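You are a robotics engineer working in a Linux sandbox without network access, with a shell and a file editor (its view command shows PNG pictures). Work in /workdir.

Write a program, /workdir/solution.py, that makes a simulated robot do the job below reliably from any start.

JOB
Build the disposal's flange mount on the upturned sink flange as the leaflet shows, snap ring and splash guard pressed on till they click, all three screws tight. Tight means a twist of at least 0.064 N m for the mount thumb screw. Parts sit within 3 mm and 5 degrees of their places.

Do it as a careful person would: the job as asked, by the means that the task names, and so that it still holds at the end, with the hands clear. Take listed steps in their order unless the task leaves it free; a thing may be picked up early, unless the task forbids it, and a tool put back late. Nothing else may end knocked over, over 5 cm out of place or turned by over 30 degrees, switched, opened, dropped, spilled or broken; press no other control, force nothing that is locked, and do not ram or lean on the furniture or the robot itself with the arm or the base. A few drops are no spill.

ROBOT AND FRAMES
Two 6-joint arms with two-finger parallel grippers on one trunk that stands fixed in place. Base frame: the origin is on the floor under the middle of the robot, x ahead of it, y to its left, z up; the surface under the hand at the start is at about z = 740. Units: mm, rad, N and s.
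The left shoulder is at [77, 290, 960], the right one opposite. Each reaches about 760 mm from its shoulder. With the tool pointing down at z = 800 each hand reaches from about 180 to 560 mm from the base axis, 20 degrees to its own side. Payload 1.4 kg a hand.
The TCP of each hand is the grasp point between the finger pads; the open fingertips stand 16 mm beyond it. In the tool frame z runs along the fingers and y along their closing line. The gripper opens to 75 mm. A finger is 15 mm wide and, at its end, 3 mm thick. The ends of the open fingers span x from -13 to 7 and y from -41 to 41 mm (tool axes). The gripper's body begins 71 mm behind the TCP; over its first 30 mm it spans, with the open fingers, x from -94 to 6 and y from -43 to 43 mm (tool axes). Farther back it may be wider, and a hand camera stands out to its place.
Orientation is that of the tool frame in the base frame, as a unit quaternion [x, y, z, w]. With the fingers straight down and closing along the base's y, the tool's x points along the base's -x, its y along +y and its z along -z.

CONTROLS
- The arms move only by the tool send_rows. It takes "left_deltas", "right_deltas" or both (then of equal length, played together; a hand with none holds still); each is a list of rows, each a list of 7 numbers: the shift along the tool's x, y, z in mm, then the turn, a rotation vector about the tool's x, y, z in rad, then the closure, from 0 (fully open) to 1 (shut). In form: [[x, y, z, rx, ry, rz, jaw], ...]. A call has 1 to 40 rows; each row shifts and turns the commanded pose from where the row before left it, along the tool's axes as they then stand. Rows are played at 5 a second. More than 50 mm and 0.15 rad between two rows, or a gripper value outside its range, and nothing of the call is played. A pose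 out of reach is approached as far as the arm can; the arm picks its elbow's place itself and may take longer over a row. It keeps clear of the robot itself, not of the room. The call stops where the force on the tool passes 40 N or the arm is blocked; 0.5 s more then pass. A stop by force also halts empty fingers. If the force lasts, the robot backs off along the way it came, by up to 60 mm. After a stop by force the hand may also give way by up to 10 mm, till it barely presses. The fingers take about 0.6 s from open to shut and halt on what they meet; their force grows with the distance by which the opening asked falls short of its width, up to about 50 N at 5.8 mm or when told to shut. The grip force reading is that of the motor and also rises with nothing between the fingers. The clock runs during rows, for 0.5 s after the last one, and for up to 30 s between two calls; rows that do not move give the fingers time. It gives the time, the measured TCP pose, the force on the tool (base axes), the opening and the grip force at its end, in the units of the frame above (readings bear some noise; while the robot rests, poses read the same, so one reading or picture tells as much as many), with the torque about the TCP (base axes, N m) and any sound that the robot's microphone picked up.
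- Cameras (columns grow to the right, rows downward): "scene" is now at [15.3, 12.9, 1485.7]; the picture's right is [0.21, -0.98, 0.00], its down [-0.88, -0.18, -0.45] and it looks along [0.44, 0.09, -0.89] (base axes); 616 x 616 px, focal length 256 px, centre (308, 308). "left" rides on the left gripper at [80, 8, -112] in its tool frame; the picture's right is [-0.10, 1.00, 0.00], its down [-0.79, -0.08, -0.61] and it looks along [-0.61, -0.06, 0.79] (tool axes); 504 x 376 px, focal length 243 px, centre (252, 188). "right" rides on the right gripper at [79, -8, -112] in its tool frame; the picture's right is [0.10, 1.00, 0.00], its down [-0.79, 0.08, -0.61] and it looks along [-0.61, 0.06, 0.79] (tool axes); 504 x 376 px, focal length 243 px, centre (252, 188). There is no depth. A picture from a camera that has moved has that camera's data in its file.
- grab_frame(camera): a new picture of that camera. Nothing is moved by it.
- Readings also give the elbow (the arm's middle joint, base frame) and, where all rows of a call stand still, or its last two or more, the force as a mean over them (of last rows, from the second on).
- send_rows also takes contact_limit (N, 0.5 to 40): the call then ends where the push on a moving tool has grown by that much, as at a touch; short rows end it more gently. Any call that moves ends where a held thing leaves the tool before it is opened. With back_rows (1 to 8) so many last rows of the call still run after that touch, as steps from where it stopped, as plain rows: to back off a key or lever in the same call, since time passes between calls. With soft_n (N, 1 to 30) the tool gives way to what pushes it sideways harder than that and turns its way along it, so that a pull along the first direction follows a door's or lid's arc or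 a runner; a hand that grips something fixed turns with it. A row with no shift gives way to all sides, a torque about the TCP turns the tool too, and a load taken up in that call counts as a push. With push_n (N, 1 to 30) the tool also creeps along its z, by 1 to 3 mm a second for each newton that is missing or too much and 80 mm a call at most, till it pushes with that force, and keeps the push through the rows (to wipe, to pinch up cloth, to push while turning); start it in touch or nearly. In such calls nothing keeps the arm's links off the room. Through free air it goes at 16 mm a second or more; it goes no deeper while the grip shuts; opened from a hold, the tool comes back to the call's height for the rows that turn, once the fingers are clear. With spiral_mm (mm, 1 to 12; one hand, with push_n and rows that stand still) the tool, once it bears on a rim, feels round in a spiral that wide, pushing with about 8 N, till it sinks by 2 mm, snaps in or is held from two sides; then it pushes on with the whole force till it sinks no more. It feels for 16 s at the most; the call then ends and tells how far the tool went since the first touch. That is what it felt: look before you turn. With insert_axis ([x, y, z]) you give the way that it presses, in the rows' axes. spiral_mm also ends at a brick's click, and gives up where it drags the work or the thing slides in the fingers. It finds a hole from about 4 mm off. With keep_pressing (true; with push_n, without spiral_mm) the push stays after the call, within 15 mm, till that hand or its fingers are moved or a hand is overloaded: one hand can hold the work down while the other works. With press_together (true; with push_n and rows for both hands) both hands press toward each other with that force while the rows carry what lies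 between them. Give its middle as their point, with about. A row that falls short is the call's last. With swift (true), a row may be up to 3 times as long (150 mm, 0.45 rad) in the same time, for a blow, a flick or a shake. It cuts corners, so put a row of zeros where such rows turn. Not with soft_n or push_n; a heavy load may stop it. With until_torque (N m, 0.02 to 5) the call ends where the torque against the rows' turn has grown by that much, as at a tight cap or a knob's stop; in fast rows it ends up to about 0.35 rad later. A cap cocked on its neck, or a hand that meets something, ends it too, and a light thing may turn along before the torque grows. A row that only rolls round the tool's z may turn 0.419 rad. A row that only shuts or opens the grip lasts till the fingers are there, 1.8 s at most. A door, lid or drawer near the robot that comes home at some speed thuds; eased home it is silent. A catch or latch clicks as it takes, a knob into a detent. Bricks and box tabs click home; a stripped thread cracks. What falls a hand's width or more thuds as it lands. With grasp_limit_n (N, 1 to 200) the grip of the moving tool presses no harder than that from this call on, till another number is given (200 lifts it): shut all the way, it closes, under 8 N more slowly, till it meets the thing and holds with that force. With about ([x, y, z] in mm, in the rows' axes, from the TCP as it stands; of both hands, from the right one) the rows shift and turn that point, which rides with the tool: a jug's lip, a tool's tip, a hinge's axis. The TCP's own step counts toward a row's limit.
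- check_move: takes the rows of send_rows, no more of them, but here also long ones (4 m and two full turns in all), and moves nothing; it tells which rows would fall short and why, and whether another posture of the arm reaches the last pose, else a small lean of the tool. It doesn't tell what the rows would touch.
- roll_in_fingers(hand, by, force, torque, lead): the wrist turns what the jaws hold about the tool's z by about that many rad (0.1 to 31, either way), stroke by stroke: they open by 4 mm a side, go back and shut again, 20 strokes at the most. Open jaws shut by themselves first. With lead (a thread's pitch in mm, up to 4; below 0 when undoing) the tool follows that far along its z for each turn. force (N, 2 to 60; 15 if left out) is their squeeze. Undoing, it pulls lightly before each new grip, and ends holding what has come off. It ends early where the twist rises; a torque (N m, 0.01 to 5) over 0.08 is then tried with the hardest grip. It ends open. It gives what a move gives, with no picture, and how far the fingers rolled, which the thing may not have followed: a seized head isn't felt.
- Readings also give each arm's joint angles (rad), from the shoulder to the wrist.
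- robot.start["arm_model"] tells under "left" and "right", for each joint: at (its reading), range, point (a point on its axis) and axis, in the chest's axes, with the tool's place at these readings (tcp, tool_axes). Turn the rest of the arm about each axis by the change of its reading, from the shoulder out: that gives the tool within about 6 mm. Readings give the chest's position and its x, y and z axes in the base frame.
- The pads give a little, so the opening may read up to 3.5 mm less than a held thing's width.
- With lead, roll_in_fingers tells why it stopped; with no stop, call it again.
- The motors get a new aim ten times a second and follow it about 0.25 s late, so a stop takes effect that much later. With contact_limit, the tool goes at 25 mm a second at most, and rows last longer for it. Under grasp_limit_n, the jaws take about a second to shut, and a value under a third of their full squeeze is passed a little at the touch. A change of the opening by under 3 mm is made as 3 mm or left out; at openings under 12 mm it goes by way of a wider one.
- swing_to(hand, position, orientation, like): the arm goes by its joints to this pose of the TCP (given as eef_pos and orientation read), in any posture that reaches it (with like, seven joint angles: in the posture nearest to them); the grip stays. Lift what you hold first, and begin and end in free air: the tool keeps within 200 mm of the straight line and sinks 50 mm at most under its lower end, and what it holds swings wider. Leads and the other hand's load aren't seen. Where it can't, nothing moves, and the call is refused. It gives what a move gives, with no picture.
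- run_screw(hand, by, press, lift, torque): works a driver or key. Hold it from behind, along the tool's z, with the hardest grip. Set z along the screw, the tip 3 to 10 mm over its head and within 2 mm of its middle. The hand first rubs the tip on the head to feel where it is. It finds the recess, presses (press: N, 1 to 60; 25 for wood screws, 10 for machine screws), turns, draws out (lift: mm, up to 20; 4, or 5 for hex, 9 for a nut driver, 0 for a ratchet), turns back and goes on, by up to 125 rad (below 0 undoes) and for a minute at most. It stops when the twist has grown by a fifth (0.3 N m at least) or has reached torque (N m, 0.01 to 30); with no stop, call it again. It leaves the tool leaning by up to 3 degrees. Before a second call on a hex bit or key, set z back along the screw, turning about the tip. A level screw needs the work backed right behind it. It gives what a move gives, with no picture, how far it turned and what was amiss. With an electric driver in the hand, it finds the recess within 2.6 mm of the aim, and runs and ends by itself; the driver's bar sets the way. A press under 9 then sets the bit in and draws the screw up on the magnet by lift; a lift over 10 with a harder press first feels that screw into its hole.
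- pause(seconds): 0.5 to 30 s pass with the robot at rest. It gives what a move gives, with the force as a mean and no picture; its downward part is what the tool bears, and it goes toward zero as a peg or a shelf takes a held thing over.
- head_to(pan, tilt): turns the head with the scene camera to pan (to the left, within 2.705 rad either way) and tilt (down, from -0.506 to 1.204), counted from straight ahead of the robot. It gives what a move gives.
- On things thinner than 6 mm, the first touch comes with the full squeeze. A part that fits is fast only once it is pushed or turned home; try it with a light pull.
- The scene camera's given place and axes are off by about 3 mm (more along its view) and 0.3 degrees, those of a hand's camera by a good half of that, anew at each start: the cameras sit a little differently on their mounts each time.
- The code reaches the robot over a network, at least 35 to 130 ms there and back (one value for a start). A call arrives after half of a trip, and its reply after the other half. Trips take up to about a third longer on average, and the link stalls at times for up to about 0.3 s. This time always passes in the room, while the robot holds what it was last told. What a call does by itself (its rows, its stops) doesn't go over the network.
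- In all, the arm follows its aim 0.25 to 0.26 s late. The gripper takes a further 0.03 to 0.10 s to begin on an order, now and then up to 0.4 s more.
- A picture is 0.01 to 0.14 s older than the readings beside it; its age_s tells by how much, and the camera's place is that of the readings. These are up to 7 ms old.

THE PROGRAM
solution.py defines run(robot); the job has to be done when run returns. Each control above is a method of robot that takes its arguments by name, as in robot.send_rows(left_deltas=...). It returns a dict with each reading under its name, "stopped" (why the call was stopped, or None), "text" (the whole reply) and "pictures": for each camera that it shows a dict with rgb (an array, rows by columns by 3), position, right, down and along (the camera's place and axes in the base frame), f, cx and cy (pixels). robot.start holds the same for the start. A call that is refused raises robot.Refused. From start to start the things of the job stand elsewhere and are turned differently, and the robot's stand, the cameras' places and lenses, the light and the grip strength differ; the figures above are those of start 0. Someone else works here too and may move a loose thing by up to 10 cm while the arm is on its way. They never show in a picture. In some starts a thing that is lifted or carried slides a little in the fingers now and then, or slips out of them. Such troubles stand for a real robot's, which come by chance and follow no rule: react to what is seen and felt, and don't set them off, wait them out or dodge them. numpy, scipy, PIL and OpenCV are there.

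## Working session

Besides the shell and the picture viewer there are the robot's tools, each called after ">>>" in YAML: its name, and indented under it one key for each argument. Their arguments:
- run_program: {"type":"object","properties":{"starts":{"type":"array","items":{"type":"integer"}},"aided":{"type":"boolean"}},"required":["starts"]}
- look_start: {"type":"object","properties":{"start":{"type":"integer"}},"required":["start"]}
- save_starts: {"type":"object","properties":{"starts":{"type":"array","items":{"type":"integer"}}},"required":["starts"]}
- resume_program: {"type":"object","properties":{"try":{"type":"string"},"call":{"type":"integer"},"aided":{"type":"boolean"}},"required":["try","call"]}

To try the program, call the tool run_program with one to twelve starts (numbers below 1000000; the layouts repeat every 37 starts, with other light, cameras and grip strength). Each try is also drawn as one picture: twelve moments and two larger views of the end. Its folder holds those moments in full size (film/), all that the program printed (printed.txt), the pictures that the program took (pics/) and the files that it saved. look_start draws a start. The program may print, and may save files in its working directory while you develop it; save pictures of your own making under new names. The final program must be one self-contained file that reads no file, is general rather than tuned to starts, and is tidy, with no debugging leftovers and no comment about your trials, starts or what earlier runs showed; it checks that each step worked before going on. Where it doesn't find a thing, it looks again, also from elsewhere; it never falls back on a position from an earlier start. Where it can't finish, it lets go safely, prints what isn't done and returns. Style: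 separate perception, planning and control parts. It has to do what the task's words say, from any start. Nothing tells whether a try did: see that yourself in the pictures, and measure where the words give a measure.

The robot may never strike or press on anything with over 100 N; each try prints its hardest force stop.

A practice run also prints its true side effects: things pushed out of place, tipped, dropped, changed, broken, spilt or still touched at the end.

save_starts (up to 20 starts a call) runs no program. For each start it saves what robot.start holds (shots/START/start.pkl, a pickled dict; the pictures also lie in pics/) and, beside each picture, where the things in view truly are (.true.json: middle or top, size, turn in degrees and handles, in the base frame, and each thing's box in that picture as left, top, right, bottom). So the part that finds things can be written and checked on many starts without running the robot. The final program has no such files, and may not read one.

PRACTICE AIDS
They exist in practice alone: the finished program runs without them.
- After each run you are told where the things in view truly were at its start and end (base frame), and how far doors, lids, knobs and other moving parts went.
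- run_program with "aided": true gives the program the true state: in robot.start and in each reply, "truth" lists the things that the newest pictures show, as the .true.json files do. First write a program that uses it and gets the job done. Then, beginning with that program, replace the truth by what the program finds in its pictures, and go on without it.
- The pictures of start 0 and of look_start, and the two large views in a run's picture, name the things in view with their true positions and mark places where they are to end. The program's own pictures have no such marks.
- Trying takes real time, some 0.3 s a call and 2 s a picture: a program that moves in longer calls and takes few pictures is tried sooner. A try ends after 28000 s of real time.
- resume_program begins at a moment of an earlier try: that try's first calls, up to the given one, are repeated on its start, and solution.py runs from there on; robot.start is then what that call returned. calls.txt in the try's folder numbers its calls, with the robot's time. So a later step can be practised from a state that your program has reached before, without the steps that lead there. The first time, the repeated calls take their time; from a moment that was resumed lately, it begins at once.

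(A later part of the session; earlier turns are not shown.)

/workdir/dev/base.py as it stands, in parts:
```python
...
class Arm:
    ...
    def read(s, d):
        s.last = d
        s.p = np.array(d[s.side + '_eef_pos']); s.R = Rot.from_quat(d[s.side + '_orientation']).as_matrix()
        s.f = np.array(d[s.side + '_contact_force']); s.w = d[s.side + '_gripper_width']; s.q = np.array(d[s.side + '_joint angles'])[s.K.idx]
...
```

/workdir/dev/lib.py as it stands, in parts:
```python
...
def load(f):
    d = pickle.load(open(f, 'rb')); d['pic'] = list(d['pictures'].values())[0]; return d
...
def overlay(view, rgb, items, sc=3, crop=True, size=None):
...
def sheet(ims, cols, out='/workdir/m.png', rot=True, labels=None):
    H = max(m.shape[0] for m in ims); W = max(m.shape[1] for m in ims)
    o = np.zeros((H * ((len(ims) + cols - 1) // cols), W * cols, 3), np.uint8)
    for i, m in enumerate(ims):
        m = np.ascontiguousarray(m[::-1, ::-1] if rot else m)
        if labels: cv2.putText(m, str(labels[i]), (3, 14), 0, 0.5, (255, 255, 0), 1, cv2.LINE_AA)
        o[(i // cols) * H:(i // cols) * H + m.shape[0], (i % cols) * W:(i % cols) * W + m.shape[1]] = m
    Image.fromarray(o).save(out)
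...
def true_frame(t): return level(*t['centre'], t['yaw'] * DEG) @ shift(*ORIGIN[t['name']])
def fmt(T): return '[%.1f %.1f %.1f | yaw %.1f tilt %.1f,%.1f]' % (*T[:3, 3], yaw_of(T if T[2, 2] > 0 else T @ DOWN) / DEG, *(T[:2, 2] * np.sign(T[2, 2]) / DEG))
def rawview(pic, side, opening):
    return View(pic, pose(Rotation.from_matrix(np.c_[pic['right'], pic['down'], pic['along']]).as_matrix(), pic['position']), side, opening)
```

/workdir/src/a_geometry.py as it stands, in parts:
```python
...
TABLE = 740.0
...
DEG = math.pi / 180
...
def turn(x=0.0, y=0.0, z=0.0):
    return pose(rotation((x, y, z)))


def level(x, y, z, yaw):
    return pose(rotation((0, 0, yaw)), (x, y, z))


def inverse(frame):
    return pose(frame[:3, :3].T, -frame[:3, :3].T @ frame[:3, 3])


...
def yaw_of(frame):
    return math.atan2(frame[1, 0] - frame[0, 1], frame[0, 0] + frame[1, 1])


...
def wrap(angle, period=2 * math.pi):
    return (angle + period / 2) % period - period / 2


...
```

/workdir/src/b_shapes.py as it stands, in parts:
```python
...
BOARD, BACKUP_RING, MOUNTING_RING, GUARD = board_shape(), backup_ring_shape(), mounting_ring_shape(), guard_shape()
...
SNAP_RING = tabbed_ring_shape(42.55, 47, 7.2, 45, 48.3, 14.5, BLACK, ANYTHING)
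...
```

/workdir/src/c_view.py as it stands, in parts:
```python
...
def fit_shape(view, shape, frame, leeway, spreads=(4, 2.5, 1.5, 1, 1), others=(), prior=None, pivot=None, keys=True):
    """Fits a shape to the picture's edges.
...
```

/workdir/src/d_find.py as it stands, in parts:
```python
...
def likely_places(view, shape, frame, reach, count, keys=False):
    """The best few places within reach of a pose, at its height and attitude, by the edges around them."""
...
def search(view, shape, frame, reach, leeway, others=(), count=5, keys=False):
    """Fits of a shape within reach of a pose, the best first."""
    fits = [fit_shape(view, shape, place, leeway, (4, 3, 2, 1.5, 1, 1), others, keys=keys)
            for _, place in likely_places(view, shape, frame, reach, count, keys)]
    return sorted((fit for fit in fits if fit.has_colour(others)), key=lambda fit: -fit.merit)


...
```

```bash
cd /workdir; for i in 2 3 4 5 6 7 8 9 10 11 12 13; do echo "### x$i"; cat dev/x$i.py; done; cat dev/vm.py dev/tab.py dev/t.py dev/t2.py
```

```text
### x2
def run(robot):
    robot = Spy(robot); L, R, _ = restore(robot, '/workdir/runs/010_start7/cal.pkl')
    board = L.calibration.places['upturned sink flange']
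    for name, shape, seat, grasps, yaws in (('fiber gasket', GASKET, 32, [pinch(74.3, 0, 5, f, 1) for f in (-1, 1)], [0]), ('backup ring', BACKUP_RING, 35, [pinch(66.6, a * DEG, 4.5, f, 1) for f in (-1, 1) for a in range(0, 360, 30)], np.arange(0, 360, 30) * DEG)):
        part = true_frame(truth(robot.start, name)[0])
        g, s, m = plan(L, part, [board @ level(0, 0, seat, y) for y in yaws], grasps)
        if m < .05: g, s, m = plan(L, part, [board @ level(0, 0, seat, y * DEG) for y in range(0, 360, 30)], grasps)
        yaw = yaw_of(inverse(board) @ s)
        rel = pick(robot, L, name, shape, part, g, 22)
        rel, board = hover(robot, L, name, shape, rel, board, level(0, 0, 77, yaw))
        checkpoint(robot, L, R, 'hover' + name[0], rel=rel, board=board, yaw=yaw)
        for z in (71, 65, 50, seat + 1):
            L.move(board @ level(0, 0, z, yaw) @ inverse(rel), 3, contact_limit=6)
            rel, board = both(robot, L, name, shape, rel, board, 'down')
        L.grip(12); L.move(shift(0, 0, 70) @ L.tool, 10)
        both(robot, L, name, shape, inverse(L.tool) @ board @ level(0, 0, seat, yaw), board, 'done')
    park(L)
    checkpoint(robot, L, R, 'two', board=board)
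### x3
def run(robot):
    robot = Spy(robot); L, R, _ = restore(robot, '/workdir/runs/011_start7/two.pkl')
    board = R.calibration.places['upturned sink flange']
    name, shape, seat = 'mounting ring', MOUNTING_RING, 40
    grasps = [lug(a) for a in LUG_ANGLES]
    part = true_frame(truth(robot.start, name)[0])
    g, s, m = plan(R, part, [board @ level(0, 0, seat, y * DEG) for y in (0, 120, 240)], grasps)
    yaw = yaw_of(inverse(board) @ s)
    rel = pick(robot, R, name, shape, part, g, 28)
    rel, board = hover(robot, R, name, shape, rel, board, level(0, 0, 78, yaw))
    for z in (71, 65, 50, seat):
        R.move(board @ level(0, 0, z, yaw) @ inverse(rel), 3, contact_limit=8)
        rel, board = both(robot, R, name, shape, rel, board, 'down')
    R.grip(22); R.move(shift(0, 0, 70) @ R.tool, 10)
    both(robot, R, name, shape, inverse(R.tool) @ board @ level(0, 0, seat, yaw), board, 'done')
    checkpoint(robot, L, R, 'three', board=board)
    name, shape = 'snap ring', SNAP_RING
    grasps = [shift(46.6 + 3, 0, 5 + 16) @ DOWN]
    part = true_frame(truth(robot.start, name)[0])
    g, s, m = plan(R, part, [board @ level(0, 0, 55, y * DEG) for y in range(0, 360, 30)], grasps)
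    yaw = yaw_of(inverse(board) @ s)
    rel = pick(robot, R, name, shape, part, g, 28, tilt=.1)
    rel, board = hover(robot, R, name, shape, rel, board, level(0, 0, 78, yaw))
    checkpoint(robot, L, R, 'hovers', rel=rel, board=board, yaw=yaw)
    for z in (72, 67, 62, 57, 52):
        R.move(board @ level(0, 0, z, yaw) @ inverse(rel), 3, contact_limit=8)
        rel, board = both(robot, R, name, shape, rel, board, 'down')
### x4
def untray(h):
    c = h.calibration; c.sightings = [s for s in c.sightings if 'tray' not in s[4]]; c.places = {k: v for k, v in c.places.items() if 'tray' not in k}
    for _ in range(4): c._improve(True)
    LOG(c.values * np.where(Calibration.SPREAD < .1, 1000, 1))
def both(robot, h, name, shape, rel, board, tag='both'):
    v = h.look(); f = inhand(v, h, shape, rel, [(BOARD, board)]); rel2 = inverse(h.tool) @ f.frame
    b = fit_shape(v, BOARD, board, [5, 5, 3, .02, .02, .03], others=[(shape, f.frame)])
    LOG(name, 'sup %.2f %.2f board %.2f %.2f n%d' % (f.support, f.key_support, b.support, b.key_support, b.count), fmt(b.frame), 'rel', fmt(inverse(b.frame) @ f.frame), 'slid', offset(rel2, rel) * [1, 1, 1, 57, 57, 57], 'f', h.force); tlog(robot, name, 'upturned sink flange')
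    save_view(robot, v, tag, [(shape, f.frame), (BOARD, b.frame, [(shape, f.frame)])])
    return rel2, b.frame
def run(robot):
    robot = Spy(robot); L, R, _ = restore(robot, '/workdir/runs/011_start7/two.pkl'); untray(R); untray(L)
    board = R.calibration.places['upturned sink flange']
    name, shape, seat = 'mounting ring', MOUNTING_RING, 40
    grasps = [pinch(46.6, a + d * DEG, 7, f, 1) for a in LUG_ANGLES for d in (35, 60, 85) for f in (-1, 1)]
    part = true_frame(truth(robot.start, name)[0])
    g, s, m = plan(R, part, [board @ level(0, 0, seat, y * DEG) for y in (0, 120, 240)], grasps)
    yaw = yaw_of(inverse(board) @ s)
    rel = pick(robot, R, name, shape, part, g, 26)
    rel, board = hover(robot, R, name, shape, rel, board, level(0, 0, 78, yaw))
    for z in (72, 68):
        R.move(board @ level(0, 0, z, yaw) @ inverse(rel), 3, contact_limit=8)
        rel, board = both(robot, R, name, shape, rel, board, 'down')
    R.grip(18); R.move(shift(0, 0, 70) @ R.tool, 10)
    both(robot, R, name, shape, inverse(R.tool) @ board @ level(0, 0, seat, yaw), board, 'done')
    checkpoint(robot, L, R, 'three', board=board)
    name, shape = 'snap ring', SNAP_RING
    grasps = [pinch(46.6, 0, 6, f, 1) for f in (-1, 1)]
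    part = true_frame(truth(robot.start, name)[0])
    g, s, m = plan(R, part, [board @ level(0, 0, 55, y * DEG) for y in range(0, 360, 30)], grasps)
    yaw = yaw_of(inverse(board) @ s)
    rel = pick(robot, R, name, shape, part, g, 22, tilt=.1)
    rel, board = hover(robot, R, name, shape, rel, board, level(0, 0, 78, yaw))
    checkpoint(robot, L, R, 'hovers', rel=rel, board=board, yaw=yaw)
    for z in (72, 68, 64):
        R.move(board @ level(0, 0, z, yaw) @ inverse(rel), 3, contact_limit=8)
        rel, board = both(robot, R, name, shape, rel, board, 'down')
    R.grip(10); R.move(shift(0, 0, 70) @ R.tool, 10)
    both(robot, R, name, shape, inverse(R.tool) @ board @ level(0, 0, 55, yaw), board, 'done')
    checkpoint(robot, L, R, 'four', board=board, yaw=yaw)
### x5
def run(robot):
    robot = Spy(robot); L, R, m = restore(robot, '/workdir/runs/013_start7/three.pkl'); board = m['board']
    name, shape = 'snap ring', SNAP_RING
    grasps = [pinch(46.6, 0, 7, f, 1) for f in (-1, 1)]
    part = true_frame(truth(robot.start, name)[0])
    g, s, m = plan(R, part, [board @ level(0, 0, 55, y * DEG) for y in range(0, 360, 30)], grasps)
    yaw = yaw_of(inverse(board) @ s)
    rel = pick(robot, R, name, shape, part, g, 22, tilt=.1, yl=.002)
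    rel, board = hover(robot, R, name, shape, rel, board, level(0, 0, 78, yaw))
    checkpoint(robot, L, R, 'hovers', rel=rel, board=board, yaw=yaw)
    for z in (72, 68):
        R.move(board @ level(0, 0, z, yaw) @ inverse(rel), 3, contact_limit=8)
        rel, board = both(robot, R, name, shape, rel, board, 'down')
    R.grip(10); R.move(shift(0, 0, 70) @ R.tool, 10)
    both(robot, R, name, shape, inverse(R.tool) @ board @ level(0, 0, 55, yaw), board, 'done')
    checkpoint(robot, L, R, 'four', board=board, yaw=yaw)
### x6
def run(robot):
    robot = Spy(robot); L, R, m = restore(robot, '/workdir/runs/014_start7/four.pkl'); board = L.calibration.places['upturned sink flange']
    park(R); h = L
    h.grip(75); LOG(h.opening)
    P = lambda az, z: board @ turn(z=az * DEG) @ shift(20.0 + 6.6, 0, z + 16) @ DOWN
    az = max((a for a in range(0, 360, 10) if min(abs(wrap((a + s * 60 + 65) * DEG)) for s in (-1, 1)) > .5), key=lambda a: min(h.margin(P(a, 60)), h.margin(P(a, 110)))); LOG('az', az)
    T = lambda z: P(az, z)
    h.travel(T(95), 860); board = look_board(robot, h, board)
    h.settle(T(78), .7); board = look_board(robot, h, board)
    h.settle(T(78), .7); board = look_board(robot, h, board)
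    for z in (66, 62, 59, 56, 53, 50, 46, 42, 38, 34, 30, 26, 22):
        h.move(T(z), 3, rest=2); t = h.reply['text']; look_board(robot, h, board, 'snap ring')
        if 'click' in t or h.force[2] > 32: break
    h.move(T(100)); look_board(robot, h, board, 'snap ring')
    checkpoint(robot, L, R, 'five', board=board)
### x7
def run(robot):
    robot = Spy(robot); L, R, m = restore(robot, '/workdir/runs/019_start7/touch.pkl'); board = m['board']; h = L
    T = lambda z: board @ shift(18.5 + 6.6, 0, z + 16) @ DOWN
    h.move(T(66), 3); h.move(T(58), 3); look_board(robot, h, board, 'snap ring')
    A = h.aim; rec = []
    for k in range(1, 40):
        ok = h.send([shift(0, 0, -4 * k) @ A], 3)
        qa = h.kinematics.solve(shift(0, 0, -4 * k) @ A); _, p, a = h.kinematics.forward(h.joints)
        F = np.array(h.reply['left_mean force']); tau = (np.cross(h.reading[:3, 3] - p, F) * a).sum(1) + a @ h.reply['left_wrist_torque']
        LOG(k * 4, F, 'dq', (h.joints - qa) * 1000, 'tau', tau, 'K', tau / (h.joints - qa))
        if not ok or F[2] > 39: break
    look_board(robot, h, board, 'snap ring')
### x8
def run(robot):
    robot = Spy(robot); L, R, m = restore2(robot, '/workdir/runs/019_start7/touch.pkl', 340, ['left'])
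    L.move(shift(0, 0, 50) @ L.tool); park(L); h = R
    board = R.calibration.places['upturned sink flange']
    part = true_frame(truth(robot.start, 'mount thumb screw')[2]); part = pose(place=part[:3, 3])
    h.grip(32); g = lean(-20 * DEG, 0, 1, 42.5)
    h.travel(shift(0, 0, 60) @ part @ g, 880)
    lee = [15, 15, 1, .003, .003, .001]
    for dz in (25, None):
        v = h.look(); f = rough(v, SCREW_IN_SLEEVE, part, lee, 12 if dz else 0, 4); part = f.frame; LOG('screw', f.support, f.key_support, fmt(part)); save_view(robot, v, 'pre', [(SCREW_IN_SLEEVE, part)])
        if dz: h.move(shift(0, 0, dz) @ part @ g)
    h.settle(part @ g, .8, run_up=18)
    v = h.look(); f = fit_shape(v, SCREW_IN_SLEEVE, part, lee); save_view(robot, v, 'pre', [(SCREW_IN_SLEEVE, f.frame)]); rel = inverse(h.tool) @ f.frame; LOG(offset(rel, inverse(g)))
    h.grip(0); LOG(h.opening)
    h.move(shift(0, 0, 30) @ h.tool, 4); h.move(shift(0, 0, 50) @ h.tool)
    rel, _ = screwfit(robot, h, rel, board)
    # hole 210 deg
    hole = lambda z, a=210: turn(z=a * DEG) @ shift(LUG_RING, 0, z)
    yaws = [y for y in np.arange(0, 360, 10) * DEG if abs(wrap(y)) > 100 * DEG or 1]
    y = max(yaws, key=lambda y: min(h.margin(board @ hole(z, 330) @ turn(z=y) @ inverse(rel)) for z in (55, 90)))
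    at = lambda z: board @ hole(z, 330) @ turn(z=y) @ inverse(rel); LOG('yaw', y / DEG, h.margin(at(90)))
    h.travel(at(85), 890)
    v = h.look(); board = rough(v, BOARD, board, [20, 20, 3, .02, .02, .1], 0).frame
    mr = fit_shape(v, MOUNTING_RING, board @ shift(0, 0, 40), [1, 1, .3, .002, .002, .05], others=[(BOARD, board)]); LOG('ring', mr.support, mr.key_support, fmt(inverse(board) @ mr.frame)); save_view(robot, v, 'ring', [(MOUNTING_RING, mr.frame, [(BOARD, board)])])
    ring = inverse(board) @ mr.frame; ring = level(*ring[:2, 3], 0, yaw_of(ring))
    at = lambda z: board @ ring @ hole(z, 330) @ turn(z=y) @ inverse(rel); LOG('hole', (ring @ hole(56, 330))[:3, 3])
    for k in range(2):
        rel, board = screwfit(robot, h, rel, board); h.settle(at(59), .5, point=rel[:3, 3])
    rel, board = screwfit(robot, h, rel, board)
    checkpoint(robot, L, R, 'hover', board=board, rel=rel, ring=ring, y=y)
    for z in (56, 53, 50, 47, 44, 41):
        h.move(at(z), 3, rest=2); rel, board = screwfit(robot, h, rel, board)
        if h.force[2] > 4: break
    checkpoint(robot, L, R, 'in', board=board, rel=rel, ring=ring, y=y)
    h.move(at(z + 6)); h.grip(30); screwfit(robot, h, rel, board); h.move(shift(0, 0, 30) @ h.tool); screwfit(robot, h, inverse(h.tool) @ board @ ring @ hole(52, 330), board)
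### x9
def run(robot):
    robot = Spy(robot); L, R, m = restore(robot, '/workdir/runs/024_start7/in.pkl'); h = R
    board, rel, ring, y = (m[k] for k in ('board', 'rel', 'ring', 'y'))
    at = lambda z: board @ ring @ turn(z=330 * DEG) @ shift(LUG_RING, 0, z) @ turn(z=y) @ inverse(rel)
    h.move(at(46.5)); h.grip(30); h.move(shift(0, 0, 40) @ h.tool); park(R)
    resync(L); h = L; board = L.calibration.places['upturned sink flange']; h.grip(32)
    tipz = 47.5; pitch = 0
    def G(yaw, z): return pose(place=apply(board @ ring @ turn(z=330 * DEG), (LUG_RING, 0, z + 42.5))) @ lean(yaw, pitch)
    ys = np.arange(-250, 250, 8) * DEG; heading = math.atan2(*(G(0, 0)[:2, 3] - h.kinematics.base[:2])[::-1])
    ys = heading + np.arange(-104, 105, 8) * DEG; ys = [y for y in ys if h.margin(G(y, 50)) > .08][::-1]; LOG(np.array(ys) / DEG)
    h.travel(G(ys[0], 80), 880); board = look_board(robot, h, board); h.move(G(ys[0], tipz), 5); board = look_board(robot, h, board)
    checkpoint(robot, L, R, 'turn', board=board, ring=ring)
    for k in range(15):
        h.grip(0, grasp_limit_n=10); o = h.opening
        for part in (ys[:14], ys[14:]):
            path = []
            for y in part: tipz = max(41, tipz - 8 / 360); path.append(h.joints_for(G(y, tipz)))
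            h.follow(path, rest=2); q = h.kinematics.solve(h.aim)
            LOG(k, 'open', o, h.opening, 'err', offset(h.tool, G(y, tipz))[:3], 'f', h.force, 'tq', h.reply['left_wrist_torque'], 'dq', (q - h.joints) * 1000)
        h.grip(34); h.follow([h.joints_for(G(y, tipz)) for y in ys[::-2]], swift=True)
        v = h.look(); LOG('    ', [(t['centre'], t['yaw'], t['tilt']) for t in robot.truth if t['name'] in ('mount thumb screw', 'mounting ring', 'upturned sink flange') and abs(t['centre'][1]) < 100], 'err', offset(h.tool, G(ys[0], tipz))[:3])
        if k % 6 == 0: save_view(robot, v, 'turn')
    checkpoint(robot, L, R, 'tight', board=board, ring=ring)
### x10
def run(robot):
    robot = Spy(robot); h = Hand(robot, 'left'); R = Hand(robot, 'right'); park(R)
    G = lambda y: level(380, 100, 850, y * DEG) @ DOWN
    ys = np.arange(70, -131, -8)
    h.travel(G(ys[0]), 880); LOG('aim err', offset(h.reading, h.aim) * [1, 1, 1, 1e3, 1e3, 1e3])
    for mode in ('plain', 'swift', 'exact'):
        for k in range(4):
            if mode == 'exact':
                robot.send_rows(left_deltas=[[0, 0, 0, 0, 0, .4, 0]] * 8); h._read(robot.send_rows(left_deltas=[[0, 0, 0, 0, 0, -.4, 0]] * 8 + [[0] * 7]))
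            else:
                h.follow([h.joints_for(G(y)) for y in ys[1:]])
                if mode == 'swift': h.follow([h.joints_for(G(y)) for y in ys[-2::-2]], swift=True)
                else: h.follow([h.joints_for(G(y)) for y in ys[-2::-1]])
            LOG(mode, k, robot.clock, offset(h.reading, h.aim) * [1, 1, 1, 1e3, 1e3, 1e3], (h.kinematics.solve(h.aim) - h.joints) * 1000)
    resync(h)
    for k in range(2):
        h.follow([h.joints_for(G(y)) for y in ys[1:]]); h.follow([h.joints_for(G(y)) for y in ys[-2::-1]])
        LOG('after', k, robot.clock, offset(h.reading, h.aim) * [1, 1, 1, 1e3, 1e3, 1e3], (h.kinematics.solve(h.aim) - h.joints) * 1000)
### x11
def run(robot):
    robot = Spy(robot); L, R = Hand(robot, 'left'), Hand(robot, 'right'); park(R); h = L
    fingers(h); h.grip(0); name = 'upturned sink flange'
    g = true_frame(truth(robot.start, name)[0])
    for y, p, d in [(-20, 10, 330), (-70, 25, 300), (20, 25, 300), (-40, 30, 300), (-110, 0, 290), (70, 0, 290)]:
        T = gaze(g[:3, 3] + [0, 0, 20], y, p, d, h.side)
        if h.margin(T) < .05: LOG('skip', y); continue
        h.travel(T, 880); v = h.look(); f = rough(v, BOARD, g, [30, 30, 15, .06, .06, .1], 20, 20); LOG(f.support, fmt(f.frame))
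        if f.support > .55: h.calibration.learn(h.joints, h.way, v.camera, f, TABLE, name); g = h.calibration.places[name]
    board = g; h.grip(30)
    G = max((pose(place=g[:3, 3]) @ pinch(40.5, a * DEG, 58, f, 0) for a in range(150, 200, 5) for f in (-1, 1)), key=lambda G: h.margin(shift(0, 0, 40) @ G))
    LOG(h.margin(shift(0, 0, 40) @ G), fmt(G))
    h.travel(shift(0, 0, 30) @ G, 850); b = look_board(robot, h, board, name); G = b @ inverse(board) @ G; board = b; h.move(G, 8); h.grip(0); LOG(h.opening)
    checkpoint(robot, L, R, 'drag', board=board)
    q0 = h.joints; G = h.tool; K = np.array([80, 80, 80, 10, 10, 10.])
    for k in range(1, 26):
        F = np.array([-1, 0, .3]) * min(k, 13)
        T = shift(-max(0, k - 8) * 6, 0, 0) @ G; q = h.joints_for(T); _, p, a = h.kinematics.forward(q)
        tau = (np.cross(T[:3, 3] - p, F) * a).sum(1) / 1000 * -1 * -1
        tau = (np.cross(a, T[:3, 3] - p) @ F) / 1000
        ok = h.send([h.kinematics.forward(q + tau / K)[0]], 2)
        LOG(k, F, 'lead', offset(h.aim, h.reading) * [1, 1, 1, 57, 57, 57], 'moved', offset(h.tool, G) * [1, 1, 1, 57, 57, 57], 'f', h.force, h.opening)
        if not ok or h.tool[0, 3] < G[0, 3] - 80: break
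    h.move(h.tool); h.grip(20); h.move(shift(0, 0, 40) @ h.tool); park(L)
### x12
def run(robot):
    robot = Spy(robot); L, R, m = restore(robot, '/workdir/runs/027_start7/turn.pkl'); h = L
    board, ring = m['board'], m['ring']
    tipz = 47.5
    def G(yaw, z): return pose(place=apply(board @ ring @ turn(z=330 * DEG), (LUG_RING, 0, z + 39.5))) @ lean(yaw, 0, 0)
    heading = math.atan2(*(G(0, 0)[:2, 3] - h.kinematics.base[:2])[::-1])
    ys = heading + np.arange(-104, 105, 8) * DEG; ys = [y for y in ys if h.margin(G(y, 50)) > .08][::-1]
    def T(): return [(t['centre'], t['yaw'], t['tilt']) for t in robot.truth if t['name'] in ('mount thumb screw', 'mounting ring') and abs(t['centre'][1]) < 100]
    def state(): return 'tq %s dq %s' % (h.reply['left_wrist_torque'], (h.kinematics.solve(h.aim) - h.joints) * 1000)
    fix = np.zeros(3)
    h.settle(G(ys[0], tipz), .8, run_up=10); h.sag[:] = 0
    def back():
        nonlocal fix
        h.grip(32); h.follow([h.joints_for(shift(*fix) @ G(y, tipz)) for y in ys[::-2] if y > yaw_of(h.tool @ DOWN) + .05 or y == ys[0]], swift=True)
        miss = offset(h.tool, G(ys[0], tipz))[:3]; fix -= .8 * miss; LOG('   back miss', miss, 'fix', fix)
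    for k in range(14):
        h.grip(0, grasp_limit_n=15); o = h.opening; e0 = offset(h.tool, G(ys[0], tipz))[:3]
        path = []
        for y in ys[1:]: tipz = max(41.5, tipz - 8 / 360); path.append(h.joints_for(shift(0, 0, fix[2] * .5) @ G(y, tipz)))
        ok = h.follow(path, rest=1, until_torque=.1)[0]
        LOG(k, 't', robot.clock, 'open', o, h.opening, 'grip', h.reply['left_gripper_force'], 'e0', e0, 'err', offset(h.tool, G(y, tipz))[[0, 1, 2, 5]], 'f', h.force, state())
        if not ok: h.look(); LOG(T()); h.grip(32); resync(h)
        back(); h.look(); LOG('    ', T())
        if not ok and k > 7: break
    checkpoint(robot, L, R, 'stall', board=board, ring=ring)
    for force in (8, 15, 25, 50):
        h.grip(0, grasp_limit_n=force); LOG('force', force, h.opening, h.reply['left_gripper_force'])
        for a in (1, 2, 3, 4, 6, 9, 14, 20, 30, 45):
            h.follow([h.joints_for(shift(0, 0, fix[2] * .5) @ G(ys[0] - a * DEG, tipz))], rest=2); LOG('  ', a, 'yaw %.1f' % ((yaw_of(h.tool @ DOWN) - ys[0]) / DEG), h.opening, state())
        h.look(); LOG('    ', T()); h.grip(32); h.settle(G(ys[0], tipz), .8, run_up=10, tries=3); h.sag[:] = 0; h.look(); LOG('    ', T())
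### x13
def run(robot):
    robot = Spy(robot); L, R, m = restore2(robot, '/workdir/runs/027_start7/turn.pkl', 469, ['left']); h = L
    board, ring = m['board'], m['ring']; h.closure = 1
    def G(yaw): return pose(place=apply(board @ ring @ turn(z=330 * DEG), (LUG_RING, 0, 41 + 39.5))) @ lean(yaw, 0, 0)
    def T():
        h.look(); d = {t['name']: t for t in robot.truth if abs(t['centre'][1]) < 100}
        return d['mount thumb screw']['centre'], d['mounting ring']['yaw'], d['mount thumb screw']['yaw'] - d['mounting ring']['yaw']
    def state(): return 'tq %s dq6 %.1f f %s open %s grip %s' % (h.reply['left_wrist_torque'][2], (h.kinematics.solve(h.aim) - h.joints)[5] * 1000, np.array(h.reply['left_mean force']), h.opening, h.reply['left_gripper_force'])
    LOG(T()); resync(h); LOG(T()); y = yaw_of(h.tool @ DOWN); fix = np.zeros(3)
    for force in (6, 15, 25, 40, 200):
        LOG('force', force)
        for k in range(7):
            y -= 2.5 * DEG
            h.send([h.kinematics.forward(h.joints_for(shift(*fix) @ G(y)))[0]], 3, grasp_limit_n=force)
            miss = offset(h.tool, G(y)); fix[:2] -= .5 * miss[:2]
            LOG('  ', k, 'miss', miss[:3], 'yaw %.1f' % (miss[5] / DEG), 'fix', fix, state(), T() if k % 2 == 0 else '')
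import sys,glob,cv2,numpy as np
run,cols,sc=sys.argv[1],int(sys.argv[2]),float(sys.argv[3]); fs=sorted(glob.glob('/workdir/runs/%s/v*.jpg'%run))
sel=sys.argv[4:]
if sel:
    o=[]
    for s in sel:
        if ':' in s: a,b=map(int,s.split(':')); o+=[f for f in fs if a<=int(f.split('/')[-1][1:5])<=b]
        elif s.isdigit(): o+=[f for f in fs if int(f.split('/')[-1][1:5])==int(s)]
        else: o+=[f for f in fs if s in f.split('/')[-1]]
    fs=o
ims=[]
for f in fs:
    m=cv2.imread(f)[200:]; m=cv2.resize(m,None,fx=sc,fy=sc,interpolation=cv2.INTER_AREA if sc<1 else cv2.INTER_CUBIC); cv2.putText(m,f.split('/')[-1][:-4],(3,14),0,.5,(0,255,255),1,cv2.LINE_AA); ims.append(m)
H,W=ims[0].shape[:2]; o=np.zeros((H*((len(ims)+cols-1)//cols),W*cols,3),np.uint8)
for i,m in enumerate(ims): o[i//cols*H:(i//cols+1)*H,i%cols*W:(i%cols+1)*W]=m
cv2.imwrite('/workdir/m.png',o)
import json,pickle,glob
import numpy as np
for s in range(40):
    th={}
    for c in ('scene','left','right'):
        d=json.load(open(f'shots/{s}/pics/000_{c}.true.json'))
        for t in d['things']:
            th.setdefault(t['name'],{})[tuple(t['centre'])]=t
    def g(n):
        return ' '.join(f"({t['centre'][0]:.0f},{t['centre'][1]:.0f},{t['centre'][2]:.0f}|{t['yaw']:.0f},t{t['tilt']})" for t in th.get(n,{}).values())
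    d=pickle.load(open(f'shots/{s}/start.pkl','rb'))
    print(s,'H' if 'head pan, tilt' in d else '-','F',g('upturned sink flange'),'G',g('fiber gasket'),'B',g('backup ring'),'M',g('mounting ring'),'S',g('snap ring'),'SG',g('splash guard'),'L',g('flange mount leaflet'), set(th)-{'upturned sink flange','fiber gasket','backup ring','mounting ring','snap ring','splash guard','flange mount leaflet','mount thumb screw','mounting ring tray','backup ring tray'} or '')
exec(open('/workdir/dev/lib.py').read())
import json
K=[('fiber gasket',GASKET,750),('backup ring',BACKUP_RING,744),('mounting ring',MOUNTING_RING,744),('snap ring',SNAP_RING,750),('splash guard',GUARD,744),('mount thumb screw',SCREW_IN_SLEEVE,747)]
rec=[]
for s in range(int(sys.argv[1]),40,2):
    d=pickle.load(open(f'shots/{s}/start.pkl','rb')); th=[]
    for c in ('scene','left','right'): th+=json.load(open(f'shots/{s}/pics/000_{c}.true.json'))['things']
    for side in ('left','right'):
        v=rawview(d['pictures'][side],side,75); g=true_frame([t for t in th if t['name']=='upturned sink flange'][0]); t0=time.time()
        c=sorted((p for y in range(0,90,10) for p in likely_places(v,BOARD,level(430,40,TABLE,y*DEG),260,2,True)),key=lambda p:-p[0])[:4]
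        b=max((fit_shape(v,BOARD,p,[30,30,15,.06,.06,.15],(8,6,4,3,2,1.5,1,1)) for _,p in c),key=lambda f:f.merit)
        e=offset(b.frame,g); print(s,side,'board %.2f %.2f %.2f'%(c[0][0],b.support,b.share),e[:3],'yaw %.1f'%(wrap(yaw_of(b.frame)-yaw_of(g),math.pi/2)/DEG),'t %.1f'%(time.time()-t0))
        if b.merit<.5: continue
        rec.append(('board',True,b.support,b.share,b.colour(),s,side))
        fr=b.frame@turn(z=-round(wrap(yaw_of(b.frame)-yaw_of(g))/(math.pi/2))*math.pi/2); v.camera=g@inverse(fr)@v.camera
        for n,S,z in K:
            T=[true_frame(t) for t in th if t['name']==n]
            fs=search(v,S,level(420,0,z,0),520,[10,10,4,.08,.08,.001] if 'screw' not in n else [10,10,2,.02,.02,.001],count=6)
            for f in fs: rec.append((n,bool(T) and min(norm(f.frame[:2,3]-t[:2,3]) for t in T)<14,f.support,f.share,f.colour(),s,side))
            for t in T:
                rows=v.expect(S,t)[0]; sh=len(rows)/len(S.edges(apply(inverse(t),v.eye)))
                if sh>.7 and not any(norm(f.frame[:2,3]-t[:2,3])<14 for f in fs): print('    missed',n,'share %.2f dist %.0f'%(sh,norm(v.eye-t[:3,3])))
pickle.dump(rec,open('dev/rec%s.pkl'%sys.argv[1],'wb'))
exec(open('dev/base.py').read()); exec(open('dev/viz.py').read()); exec(open('dev/fit.py').read())
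C=pickle.load(open('dev/cams1.pkl','rb'))
for key in ('start7/left','start7/right','start17/left','start17/right','start36/left','start36/right'):
    fs=[f for f in C if key in f]; D=[load(f) for f in fs]; side=D[0]['side']
    st=pickle.load(open(fs[0].rsplit('/',1)[0]+'/start.pkl','rb')); K=Kin(st['arm_model'][side],np.array(st['chest position']))
    Q=[K.ik(d['p'],d['R']) for d in D]
    J=[K.fk(q,True) for q in Q]
    tr=truth(D[0],'upturned sink flange')[0]; c=np.array([*tr['centre'][:2],740.])
    def res(x,full):
        out=[]
        for f,d,q,j in zip(fs,D,Q,J):
            Rc,tc=campose(d['pic']); p0,R0=j[:2]
            dq=x[:6]/100
            if full:
                P,A=j[3],j[4]
                com=[(P[1]+P[2])/2,(P[2]+P[3])/2,P[3],P[4],p0+R0@[-35,0,-100]]; ms=[1.3,1.0,.4,.4,.8]; first=[1,2,3,4,5]
                tau=np.array([sum(A[i]@np.cross(cc-P[i],[0,0,-9.81e-3*m]) for cc,m,ff in zip(com,ms,first) if ff>=i) for i in range(6)])
                dq=dq+tau*x[15:21]/1000+np.tanh((K.ik(d['cp'],d['cR'])-q)/0.004)*x[21:27]/1000
            p1,R1=K.fk(q+dq)
            Rm=R1@R0.T@Rc@rv(x[6:9]/300); tm=p1+R1@(R0.T@(tc-p0)+x[9:12])
            Rb=rz(x[14]); Rt=Rb@C[f][0]; tt=Rb@(C[f][1]-c)+c+[x[12],x[13],0]
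            Pn=c+[0,0,50]; e=Rm@(Rt.T@(Pn-tt))+tm-Pn
            out.append(np.r_[e,lg(Rm@Rt.T)*200])
        return np.r_[np.ravel(out),x[6:15]*0.3,x[15:]*0.01]
    for full in (0,1):
        r=least_squares(res,np.zeros(27),args=(full,),loss='soft_l1'); x=r.x; E=r.fun[:6*len(fs)].reshape(-1,6)
        print(key,'off deg',np.degrees(x[:6]/100),'mount',x[6:12],'board',x[12:15],'\n     ',x[15:21],x[21:27],'rms',E.std(0))
```

View /workdir/start0/pics/000_scene.png

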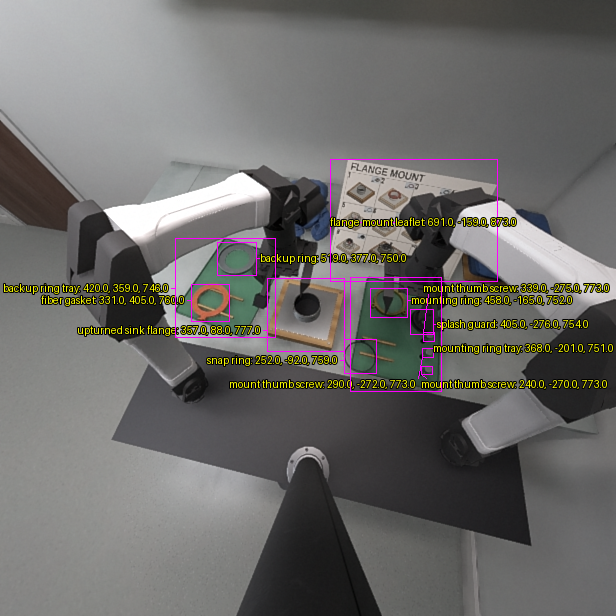

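```bash
cd /workdir; ls runs; ls runs/009_start7 | head -100 | tr '\n' ' '; ls shots/0 shots/0/pics; cat shots/0/pics/*left*.true.json | head -c 3000
```

```text
002_start1
004_start0
005_start0
006_start26
007_start17
007_start36
007_start7
008_start17
008_start7
009_start17
009_start7
010_start7
011_start7
012_start7
013_start7
014_start7
015_start7
016_start7
017_start7
018_start7
019_start7
020_start7
021_start7
022_start7
023_start7
024_start7
025_start7
026_start7
027_start7
028_start7
029_start10
030_start10
031_start10
032_start7
033_start7
backup00.pkl backup01.pkl backup02.pkl backup03.pkl backup04.pkl backup05.pkl backup06.pkl backup07.pkl backup08.pkl backup09.pkl calls.txt film film.png gasket00.pkl gasket01.pkl gasket02.pkl gasket03.pkl gasket04.pkl gasket05.pkl gasket06.pkl gasket07.pkl gasket08.pkl gasket09.pkl guard00.pkl guard01.pkl guard02.pkl guard03.pkl guard04.pkl guard05.pkl guard06.pkl guard07.pkl guard08.pkl guard09.pkl ltray00.pkl ltray01.pkl ltray02.pkl ltray03.pkl ltray04.pkl ltray05.pkl mount00.pkl mount01.pkl mount02.pkl mount03.pkl mount04.pkl mount05.pkl mount06.pkl mount07.pkl mount08.pkl mount09.pkl out.txt pics printed.txt rtray00.pkl rtray01.pkl rtray02.pkl rtray03.pkl rtray04.pkl rtray05.pkl screw00.pkl screw01.pkl screw02.pkl screw03.pkl screw04.pkl screw05.pkl screw06.pkl screw07.pkl screw08.pkl screw09.pkl snap00.pkl snap01.pkl snap02.pkl snap03.pkl snap04.pkl snap05.pkl snap06.pkl snap07.pkl snap08.pkl snap09.pkl solution.py start.pkl shots/0:
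pics
start.pkl

shots/0/pics:
000_left.json
000_left.png
000_left.true.json
000_right.json
000_right.png
000_right.true.json
000_scene.json
000_scene.png
000_scene.true.json
{"time_s": 0.0, "things": [{"name": "upturned sink flange", "centre": [357.0, 88.0, 777.0], "size": [200.0, 200.0, 74.0], "yaw": 88.0, "tilt": 0, "foot_top_z": [740.0, 814.0], "box": [123, 17, 309, 174]}, {"name": "fiber gasket", "centre": [331.0, 405.0, 760.0], "size": [136.0, 120.0, 16.0], "yaw": -179.0, "tilt": 0, "foot_top_z": [752.0, 768.0], "box": [421, 0, 504, 120]}, {"name": "backup ring", "centre": [519.0, 377.0, 750.0], "size": [137.0, 137.0, 13.0], "yaw": 134.0, "tilt": 0, "foot_top_z": [744.0, 757.0], "box": [361, 148, 449, 212]}, {"name": "mounting ring", "centre": [458.0, -165.0, 752.0], "size": [112.0, 114.0, 16.0], "yaw": -93.0, "tilt": 0, "foot_top_z": [744.0, 760.0], "box": [44, 145, 122, 202]}, {"name": "snap ring", "centre": [252.0, -92.0, 759.0], "size": [96.0, 94.0, 15.0], "yaw": -2.0, "tilt": 1, "foot_top_z": [751.0, 767.0], "box": [5, 0, 101, 80]}, {"name": "mount thumb screw", "centre": [240.0, -270.0, 773.0], "size": [20.0, 20.0, 50.0], "yaw": -93.0, "tilt": 0, "foot_top_z": [747.0, 798.0]}, {"name": "mount thumb screw", "centre": [290.0, -272.0, 773.0], "size": [20.0, 20.0, 50.0], "yaw": -93.0, "tilt": 0, "foot_top_z": [747.0, 798.0]}, {"name": "mount thumb screw", "centre": [339.0, -275.0, 773.0], "size": [20.0, 20.0, 50.0], "yaw": -93.0, "tilt": 0, "foot_top_z": [747.0, 798.0]}, {"name": "splash guard", "centre": [405.0, -276.0, 754.0], "size": [85.0, 85.0, 21.0], "yaw": -93.0, "tilt": 0, "foot_top_z": [744.0, 765.0], "box": [0, 131, 39, 177]}, {"name": "mounting ring tray", "centre": [368.0, -201.0, 751.0], "size": [250.0, 330.0, 22.0], "yaw": -93.0, "tilt": 0, "foot_top_z":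 [740.0, 762.0], "box": [0, 0, 152, 207]}, {"name": "backup ring tray", "centre": [420.0, 359.0, 746.0], "size": [250.0, 330.0, 12.0], "yaw": -99.0, "tilt": 0, "foot_top_z": [740.0, 752.0], "box": [306, 0, 504, 213]}, {"name": "flange mount leaflet", "centre": [691.0, -159.0, 873.0], "size": [420.0, 193.0, 265.0], "yaw": -94.0, "tilt": 0, "foot_top_z": [740.0, 1005.0], "box": [0, 222, 237, 376]}]}
```

```bash
cd /workdir; cat > dev/t3.py <<'E'
import pickle, numpy as np
np.set_printoptions(precision=3, suppress=True, linewidth=170)
rec=pickle.load(open('dev/rec0.pkl','rb'))+pickle.load(open('dev/rec1.pkl','rb'))
for n in sorted({r[0] for r in rec}):
    T=[r for r in rec if r[0]==n and r[1] and r[3]>.5]; F=[r for r in rec if r[0]==n and not r[1] and r[3]>.3]
    C=np.array([r[4] for r in T]); s=np.array([r[2] for r in T]); mer=lambda r:r[2]*min(1,1.3*r[3])**.5
    print(n,len(T),'support pct',np.percentile(s,[0,5,25,50,100]))
    for p in (0,5,50,95,100): print('    ',p,np.percentile(C,p,0))
    F.sort(key=lambda r:-mer(r))
    for r in F[:12]: print('      F %.2f %.2f'%(r[2],r[3]),r[4],r[5:])
E
python3 dev/t3.py
```

```text
backup ring 43 support pct [0.676 0.784 0.856 0.879 0.948]
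     0 [ 0.593 -0.051 -0.008]
     5 [ 0.629 -0.031  0.   ]
     50 [ 0.703 -0.001  0.008]
     95 [0.784 0.049 0.025]
     100 [0.797 0.071 0.029]
      F 0.60 0.85 [ 0.545 -0.181 -0.045] (39, 'right')
      F 0.59 0.76 [ 0.906  0.009 -0.001] (20, 'right')
      F 0.63 0.64 [ 0.845  0.265 -0.079] (30, 'left')
      F 0.56 0.87 [ 0.381 -0.173 -0.049] (39, 'right')
      F 0.56 1.00 [ 0.704  0.313 -0.112] (22, 'left')
      F 0.56 1.00 [ 0.804  0.291 -0.093] (13, 'left')
      F 0.56 0.76 [ 0.73   0.044 -0.   ] (16, 'right')
      F 0.57 0.65 [ 0.745  0.284 -0.112] (1, 'left')
      F 0.53 0.75 [0.713 0.078 0.003] (33, 'right')
      F 0.52 0.85 [0.76  0.037 0.005] (2, 'right')
      F 0.52 1.00 [ 0.533 -0.163 -0.04 ] (17, 'right')
      F 0.52 0.83 [ 0.711  0.027 -0.002] (7, 'left')
board 75 support pct [0.662 0.754 0.822 0.867 0.954]
     0 [ 0.669 -0.017 -0.018]
     5 [ 0.697  0.029 -0.006]
     50 [0.778 0.116 0.006]
     95 [0.863 0.176 0.017]
     100 [0.888 0.228 0.027]
fiber gasket 35 support pct [0.188 0.692 0.783 0.833 0.913]
     0 [ 0.642  0.154 -0.135]
     5 [ 0.674  0.264 -0.124]
     50 [ 0.745  0.297 -0.108]
     95 [ 0.821  0.325 -0.091]
     100 [ 0.844  0.344 -0.002]
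      F 0.65 0.90 [0.604 0.196 0.096] (5, 'right')
      F 0.65 0.90 [0.59  0.196 0.097] (1, 'right')
      F 0.64 0.90 [0.545 0.17  0.129] (11, 'right')
      F 0.65 0.74 [0.581 0.16  0.112] (20, 'left')
      F 0.63 0.79 [0.665 0.18  0.11 ] (15, 'right')
      F 0.63 0.90 [0.614 0.207 0.107] (24, 'right')
      F 0.62 0.90 [0.649 0.159 0.086] (20, 'right')
      F 0.62 0.86 [0.603 0.217 0.092] (22, 'right')
      F 0.62 0.90 [0.572 0.233 0.102] (10, 'right')
      F 0.61 0.90 [0.658 0.256 0.066] (9, 'right')
      F 0.60 0.90 [0.566 0.19  0.1  ] (23, 'right')
      F 0.60 0.83 [0.58  0.225 0.105] (2, 'left')
mount thumb screw 143 support pct [0.351 0.687 0.794 0.843 0.957]
     0 [ 0.5   -0.043 -0.01 ]
     5 [ 0.585 -0.028 -0.001]
     50 [0.661 0.012 0.011]
     95 [0.786 0.054 0.021]
     100 [0.876 0.092 0.081]
      F 0.67 1.00 [ 0.683 -0.008  0.008] (18, 'right')
      F 0.66 0.78 [ 0.478  0.062 -0.009] (39, 'left')
      F 0.65 1.00 [ 0.633  0.292 -0.12 ] (7, 'left')
      F 0.63 0.93 [0.707 0.113 0.023] (33, 'left')
      F 0.62 1.00 [ 0.493 -0.191 -0.022] (4, 'right')
      F 0.61 0.76 [0.632 0.149 0.008] (9, 'left')
      F 0.61 0.82 [0.72  0.026 0.013] (28, 'left')
      F 0.61 1.00 [ 0.478  0.027 -0.009] (10, 'left')
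      F 0.60 1.00 [0.471 0.031 0.002] (5, 'left')
      F 0.59 0.93 [0.812 0.04  0.001] (27, 'left')
      F 0.59 1.00 [0.878 0.042 0.004] (9, 'left')
      F 0.59 0.99 [0.683 0.11  0.008] (14, 'left')
mounting ring 48 support pct [0.664 0.703 0.749 0.799 0.892]
     0 [0.542 0.138 0.044]
     5 [0.574 0.16  0.065]
     50 [0.651 0.197 0.078]
     95 [0.721 0.231 0.092]
     100 [0.727 0.251 0.098]
      F 0.57 0.54 [0.715 0.085 0.003] (20, 'right')
      F 0.48 0.73 [0.646 0.043 0.007] (22, 'left')
      F 0.50 0.66 [0.698 0.124 0.001] (16, 'right')
      F 0.59 0.43 [0.667 0.13  0.001] (12, 'right')
      F 0.45 0.74 [0.793 0.115 0.003] (33, 'right')
      F 0.45 0.74 [ 0.682  0.086 -0.009] (9, 'right')
      F 0.44 0.74 [ 0.771  0.296 -0.103] (9, 'left')
      F 0.44 0.74 [0.746 0.08  0.006] (27, 'right')
      F 0.43 0.74 [ 0.682  0.291 -0.096] (21, 'left')
      F 0.59 0.39 [0.665 0.141 0.006] (35, 'right')
      F 0.43 0.73 [ 0.621  0.078 -0.016] (32, 'left')
      F 0.42 0.74 [ 0.767  0.275 -0.106] (10, 'left')
snap ring 67 support pct [0.561 0.615 0.806 0.892 0.959]
     0 [ 0.345 -0.08  -0.027]
     5 [ 0.367 -0.066 -0.011]
     50 [ 0.445 -0.015  0.022]
     95 [0.635 0.027 0.073]
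     100 [0.738 0.073 0.109]
      F 0.84 0.93 [0.419 0.042 0.004] (22, 'left')
      F 0.80 0.93 [0.428 0.015 0.   ] (5, 'left')
      F 0.79 0.93 [ 0.384 -0.029 -0.006] (20, 'right')
      F 0.79 0.74 [ 0.446  0.017 -0.012] (1, 'right')
      F 0.76 0.93 [ 0.393  0.133 -0.018] (9, 'right')
      F 0.76 0.93 [ 0.439  0.002 -0.009] (1, 'left')
      F 0.73 0.93 [ 0.415  0.04  -0.006] (34, 'left')
      F 0.71 0.93 [ 0.452  0.082 -0.024] (32, 'left')
      F 0.69 0.93 [ 0.472  0.002 -0.009] (10, 'left')
      F 0.68 0.93 [ 0.5    0.013 -0.005] (15, 'left')
      F 0.67 0.93 [0.445 0.018 0.006] (8, 'left')
      F 0.64 0.93 [ 0.451  0.103 -0.01 ] (9, 'right')
splash guard 59 support pct [0.674 0.714 0.787 0.811 0.929]
     0 [ 0.328 -0.035 -0.03 ]
     5 [ 0.35  -0.019 -0.02 ]
     50 [ 0.393  0.018 -0.008]
     95 [0.45  0.043 0.002]
     100 [0.462 0.076 0.005]
      F 0.62 0.69 [0.628 0.011 0.007] (20, 'right')
      F 0.58 0.75 [ 0.566  0.024 -0.002] (39, 'right')
      F 0.55 0.72 [0.657 0.091 0.001] (1, 'right')
      F 0.52 0.91 [0.65  0.06  0.009] (20, 'right')
      F 0.58 0.59 [0.718 0.063 0.007] (27, 'left')
      F 0.59 0.56 [ 0.596  0.029 -0.005] (1, 'right')
      F 0.50 0.79 [ 0.416  0.033 -0.012] (10, 'right')
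      F 0.50 0.98 [ 0.667 -0.05   0.118] (23, 'right')
      F 0.50 0.75 [0.72  0.056 0.008] (12, 'left')
      F 0.53 0.66 [ 0.666 -0.075  0.108] (11, 'right')
      F 0.50 0.75 [ 0.624 -0.043  0.157] (28, 'left')
      F 0.50 0.75 [ 0.633 -0.069  0.147] (11, 'left')
```

```bash
cd /workdir; cat > dev/t4.py <<'E'
exec(open('/workdir/dev/lib.py').read())
import json
ims=[];lab=[]
for s,side in ((22,'left'),(5,'left'),(20,'right'),(1,'right'),(9,'right'),(34,'left')):
    d=pickle.load(open(f'shots/{s}/start.pkl','rb')); th=[]
    for c in ('scene','left','right'): th+=json.load(open(f'shots/{s}/pics/000_{c}.true.json'))['things']
    v=rawview(d['pictures'][side],side,75); g=true_frame([t for t in th if t['name']=='upturned sink flange'][0])
    c=sorted((p for y in range(0,90,10) for p in likely_places(v,BOARD,level(430,40,TABLE,y*DEG),260,2,True)),key=lambda p:-p[0])[:4]
    b=max((fit_shape(v,BOARD,p,[30,30,15,.06,.06,.15],(8,6,4,3,2,1.5,1,1)) for _,p in c),key=lambda f:f.merit)
    fr=b.frame@turn(z=-round(wrap(yaw_of(b.frame)-yaw_of(g))/(math.pi/2))*math.pi/2); v.camera=g@inverse(fr)@v.camera
    fs=search(v,SNAP_RING,level(420,0,750,0),520,[10,10,4,.08,.08,.001],count=6)
    print(s,[(fmt(f.frame),round(f.support,2)) for f in fs[:3]],[t['centre'] for t in th if t['name'] in('snap ring','splash guard')][:2])
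    ims.append(overlay(v,d['pictures'][side]['rgb'],[(SNAP_RING,f.frame) for f in fs[:2]],1,False)); lab.append(s)
sheet(ims,3,labels=lab)
E
OMP_NUM_THREADS=1 python3 dev/t4.py
```

```text
22 [('[343.7 -184.5 753.0 | yaw -0.0 tilt -1.2,0.5]', np.float64(0.93)), ('[504.5 73.2 745.8 | yaw -0.0 tilt 1.3,-0.0]', np.float64(0.84)), ('[467.0 75.9 745.8 | yaw -0.0 tilt 1.6,0.1]', np.float64(0.6))] [[349.0, -184.0, 759.0], [509.0, -314.0, 754.0]]
5 [('[328.2 -276.2 753.8 | yaw -0.0 tilt -0.9,0.8]', np.float64(0.94)), ('[555.3 -37.6 754.6 | yaw 0.0 tilt 1.0,-0.3]', np.float64(0.8)), ('[578.7 305.7 749.2 | yaw 0.0 tilt 0.7,1.9]', np.float64(0.69))] [[332.0, -276.0, 759.0], [520.0, -385.0, 754.0]]
20 [('[346.7 -167.2 751.5 | yaw -0.0 tilt -7.3,-4.2]', np.float64(0.86)), ('[426.2 129.7 742.9 | yaw 0.0 tilt 1.4,2.0]', np.float64(0.79)), ('[401.6 95.5 745.2 | yaw -0.0 tilt 0.7,1.7]', np.float64(0.59))] [[345.0, -164.0, 758.0], [478.0, -277.0, 754.0]]
1 [('[378.4 -197.9 756.4 | yaw -0.0 tilt -2.3,0.5]', np.float64(0.95)), ('[545.3 141.0 747.4 | yaw -0.0 tilt 0.9,2.1]', np.float64(0.79)), ('[510.5 107.7 745.3 | yaw -0.0 tilt -0.2,1.3]', np.float64(0.62))] [[381.0, -192.0, 759.0], [579.0, -297.0, 754.0]]
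9 [('[364.8 -144.0 755.7 | yaw -0.0 tilt -2.3,-0.4]', np.float64(0.82)), ('[465.9 139.7 743.3 | yaw -0.0 tilt 0.9,2.1]', np.float64(0.76)), ('[439.1 105.9 744.1 | yaw -0.0 tilt -0.3,1.0]', np.float64(0.64))] [[367.0, -138.0, 759.0], [508.0, -280.0, 754.0]]
34 [('[320.1 -177.9 752.7 | yaw 0.0 tilt -4.8,-3.0]', np.float64(0.92)), ('[513.6 22.5 750.5 | yaw -0.0 tilt 0.9,0.4]', np.float64(0.73)), ('[480.0 25.7 744.8 | yaw -0.0 tilt 0.7,0.3]', np.float64(0.62))] [[323.0, -177.0, 757.0], [465.0, -301.0, 754.0]]
```

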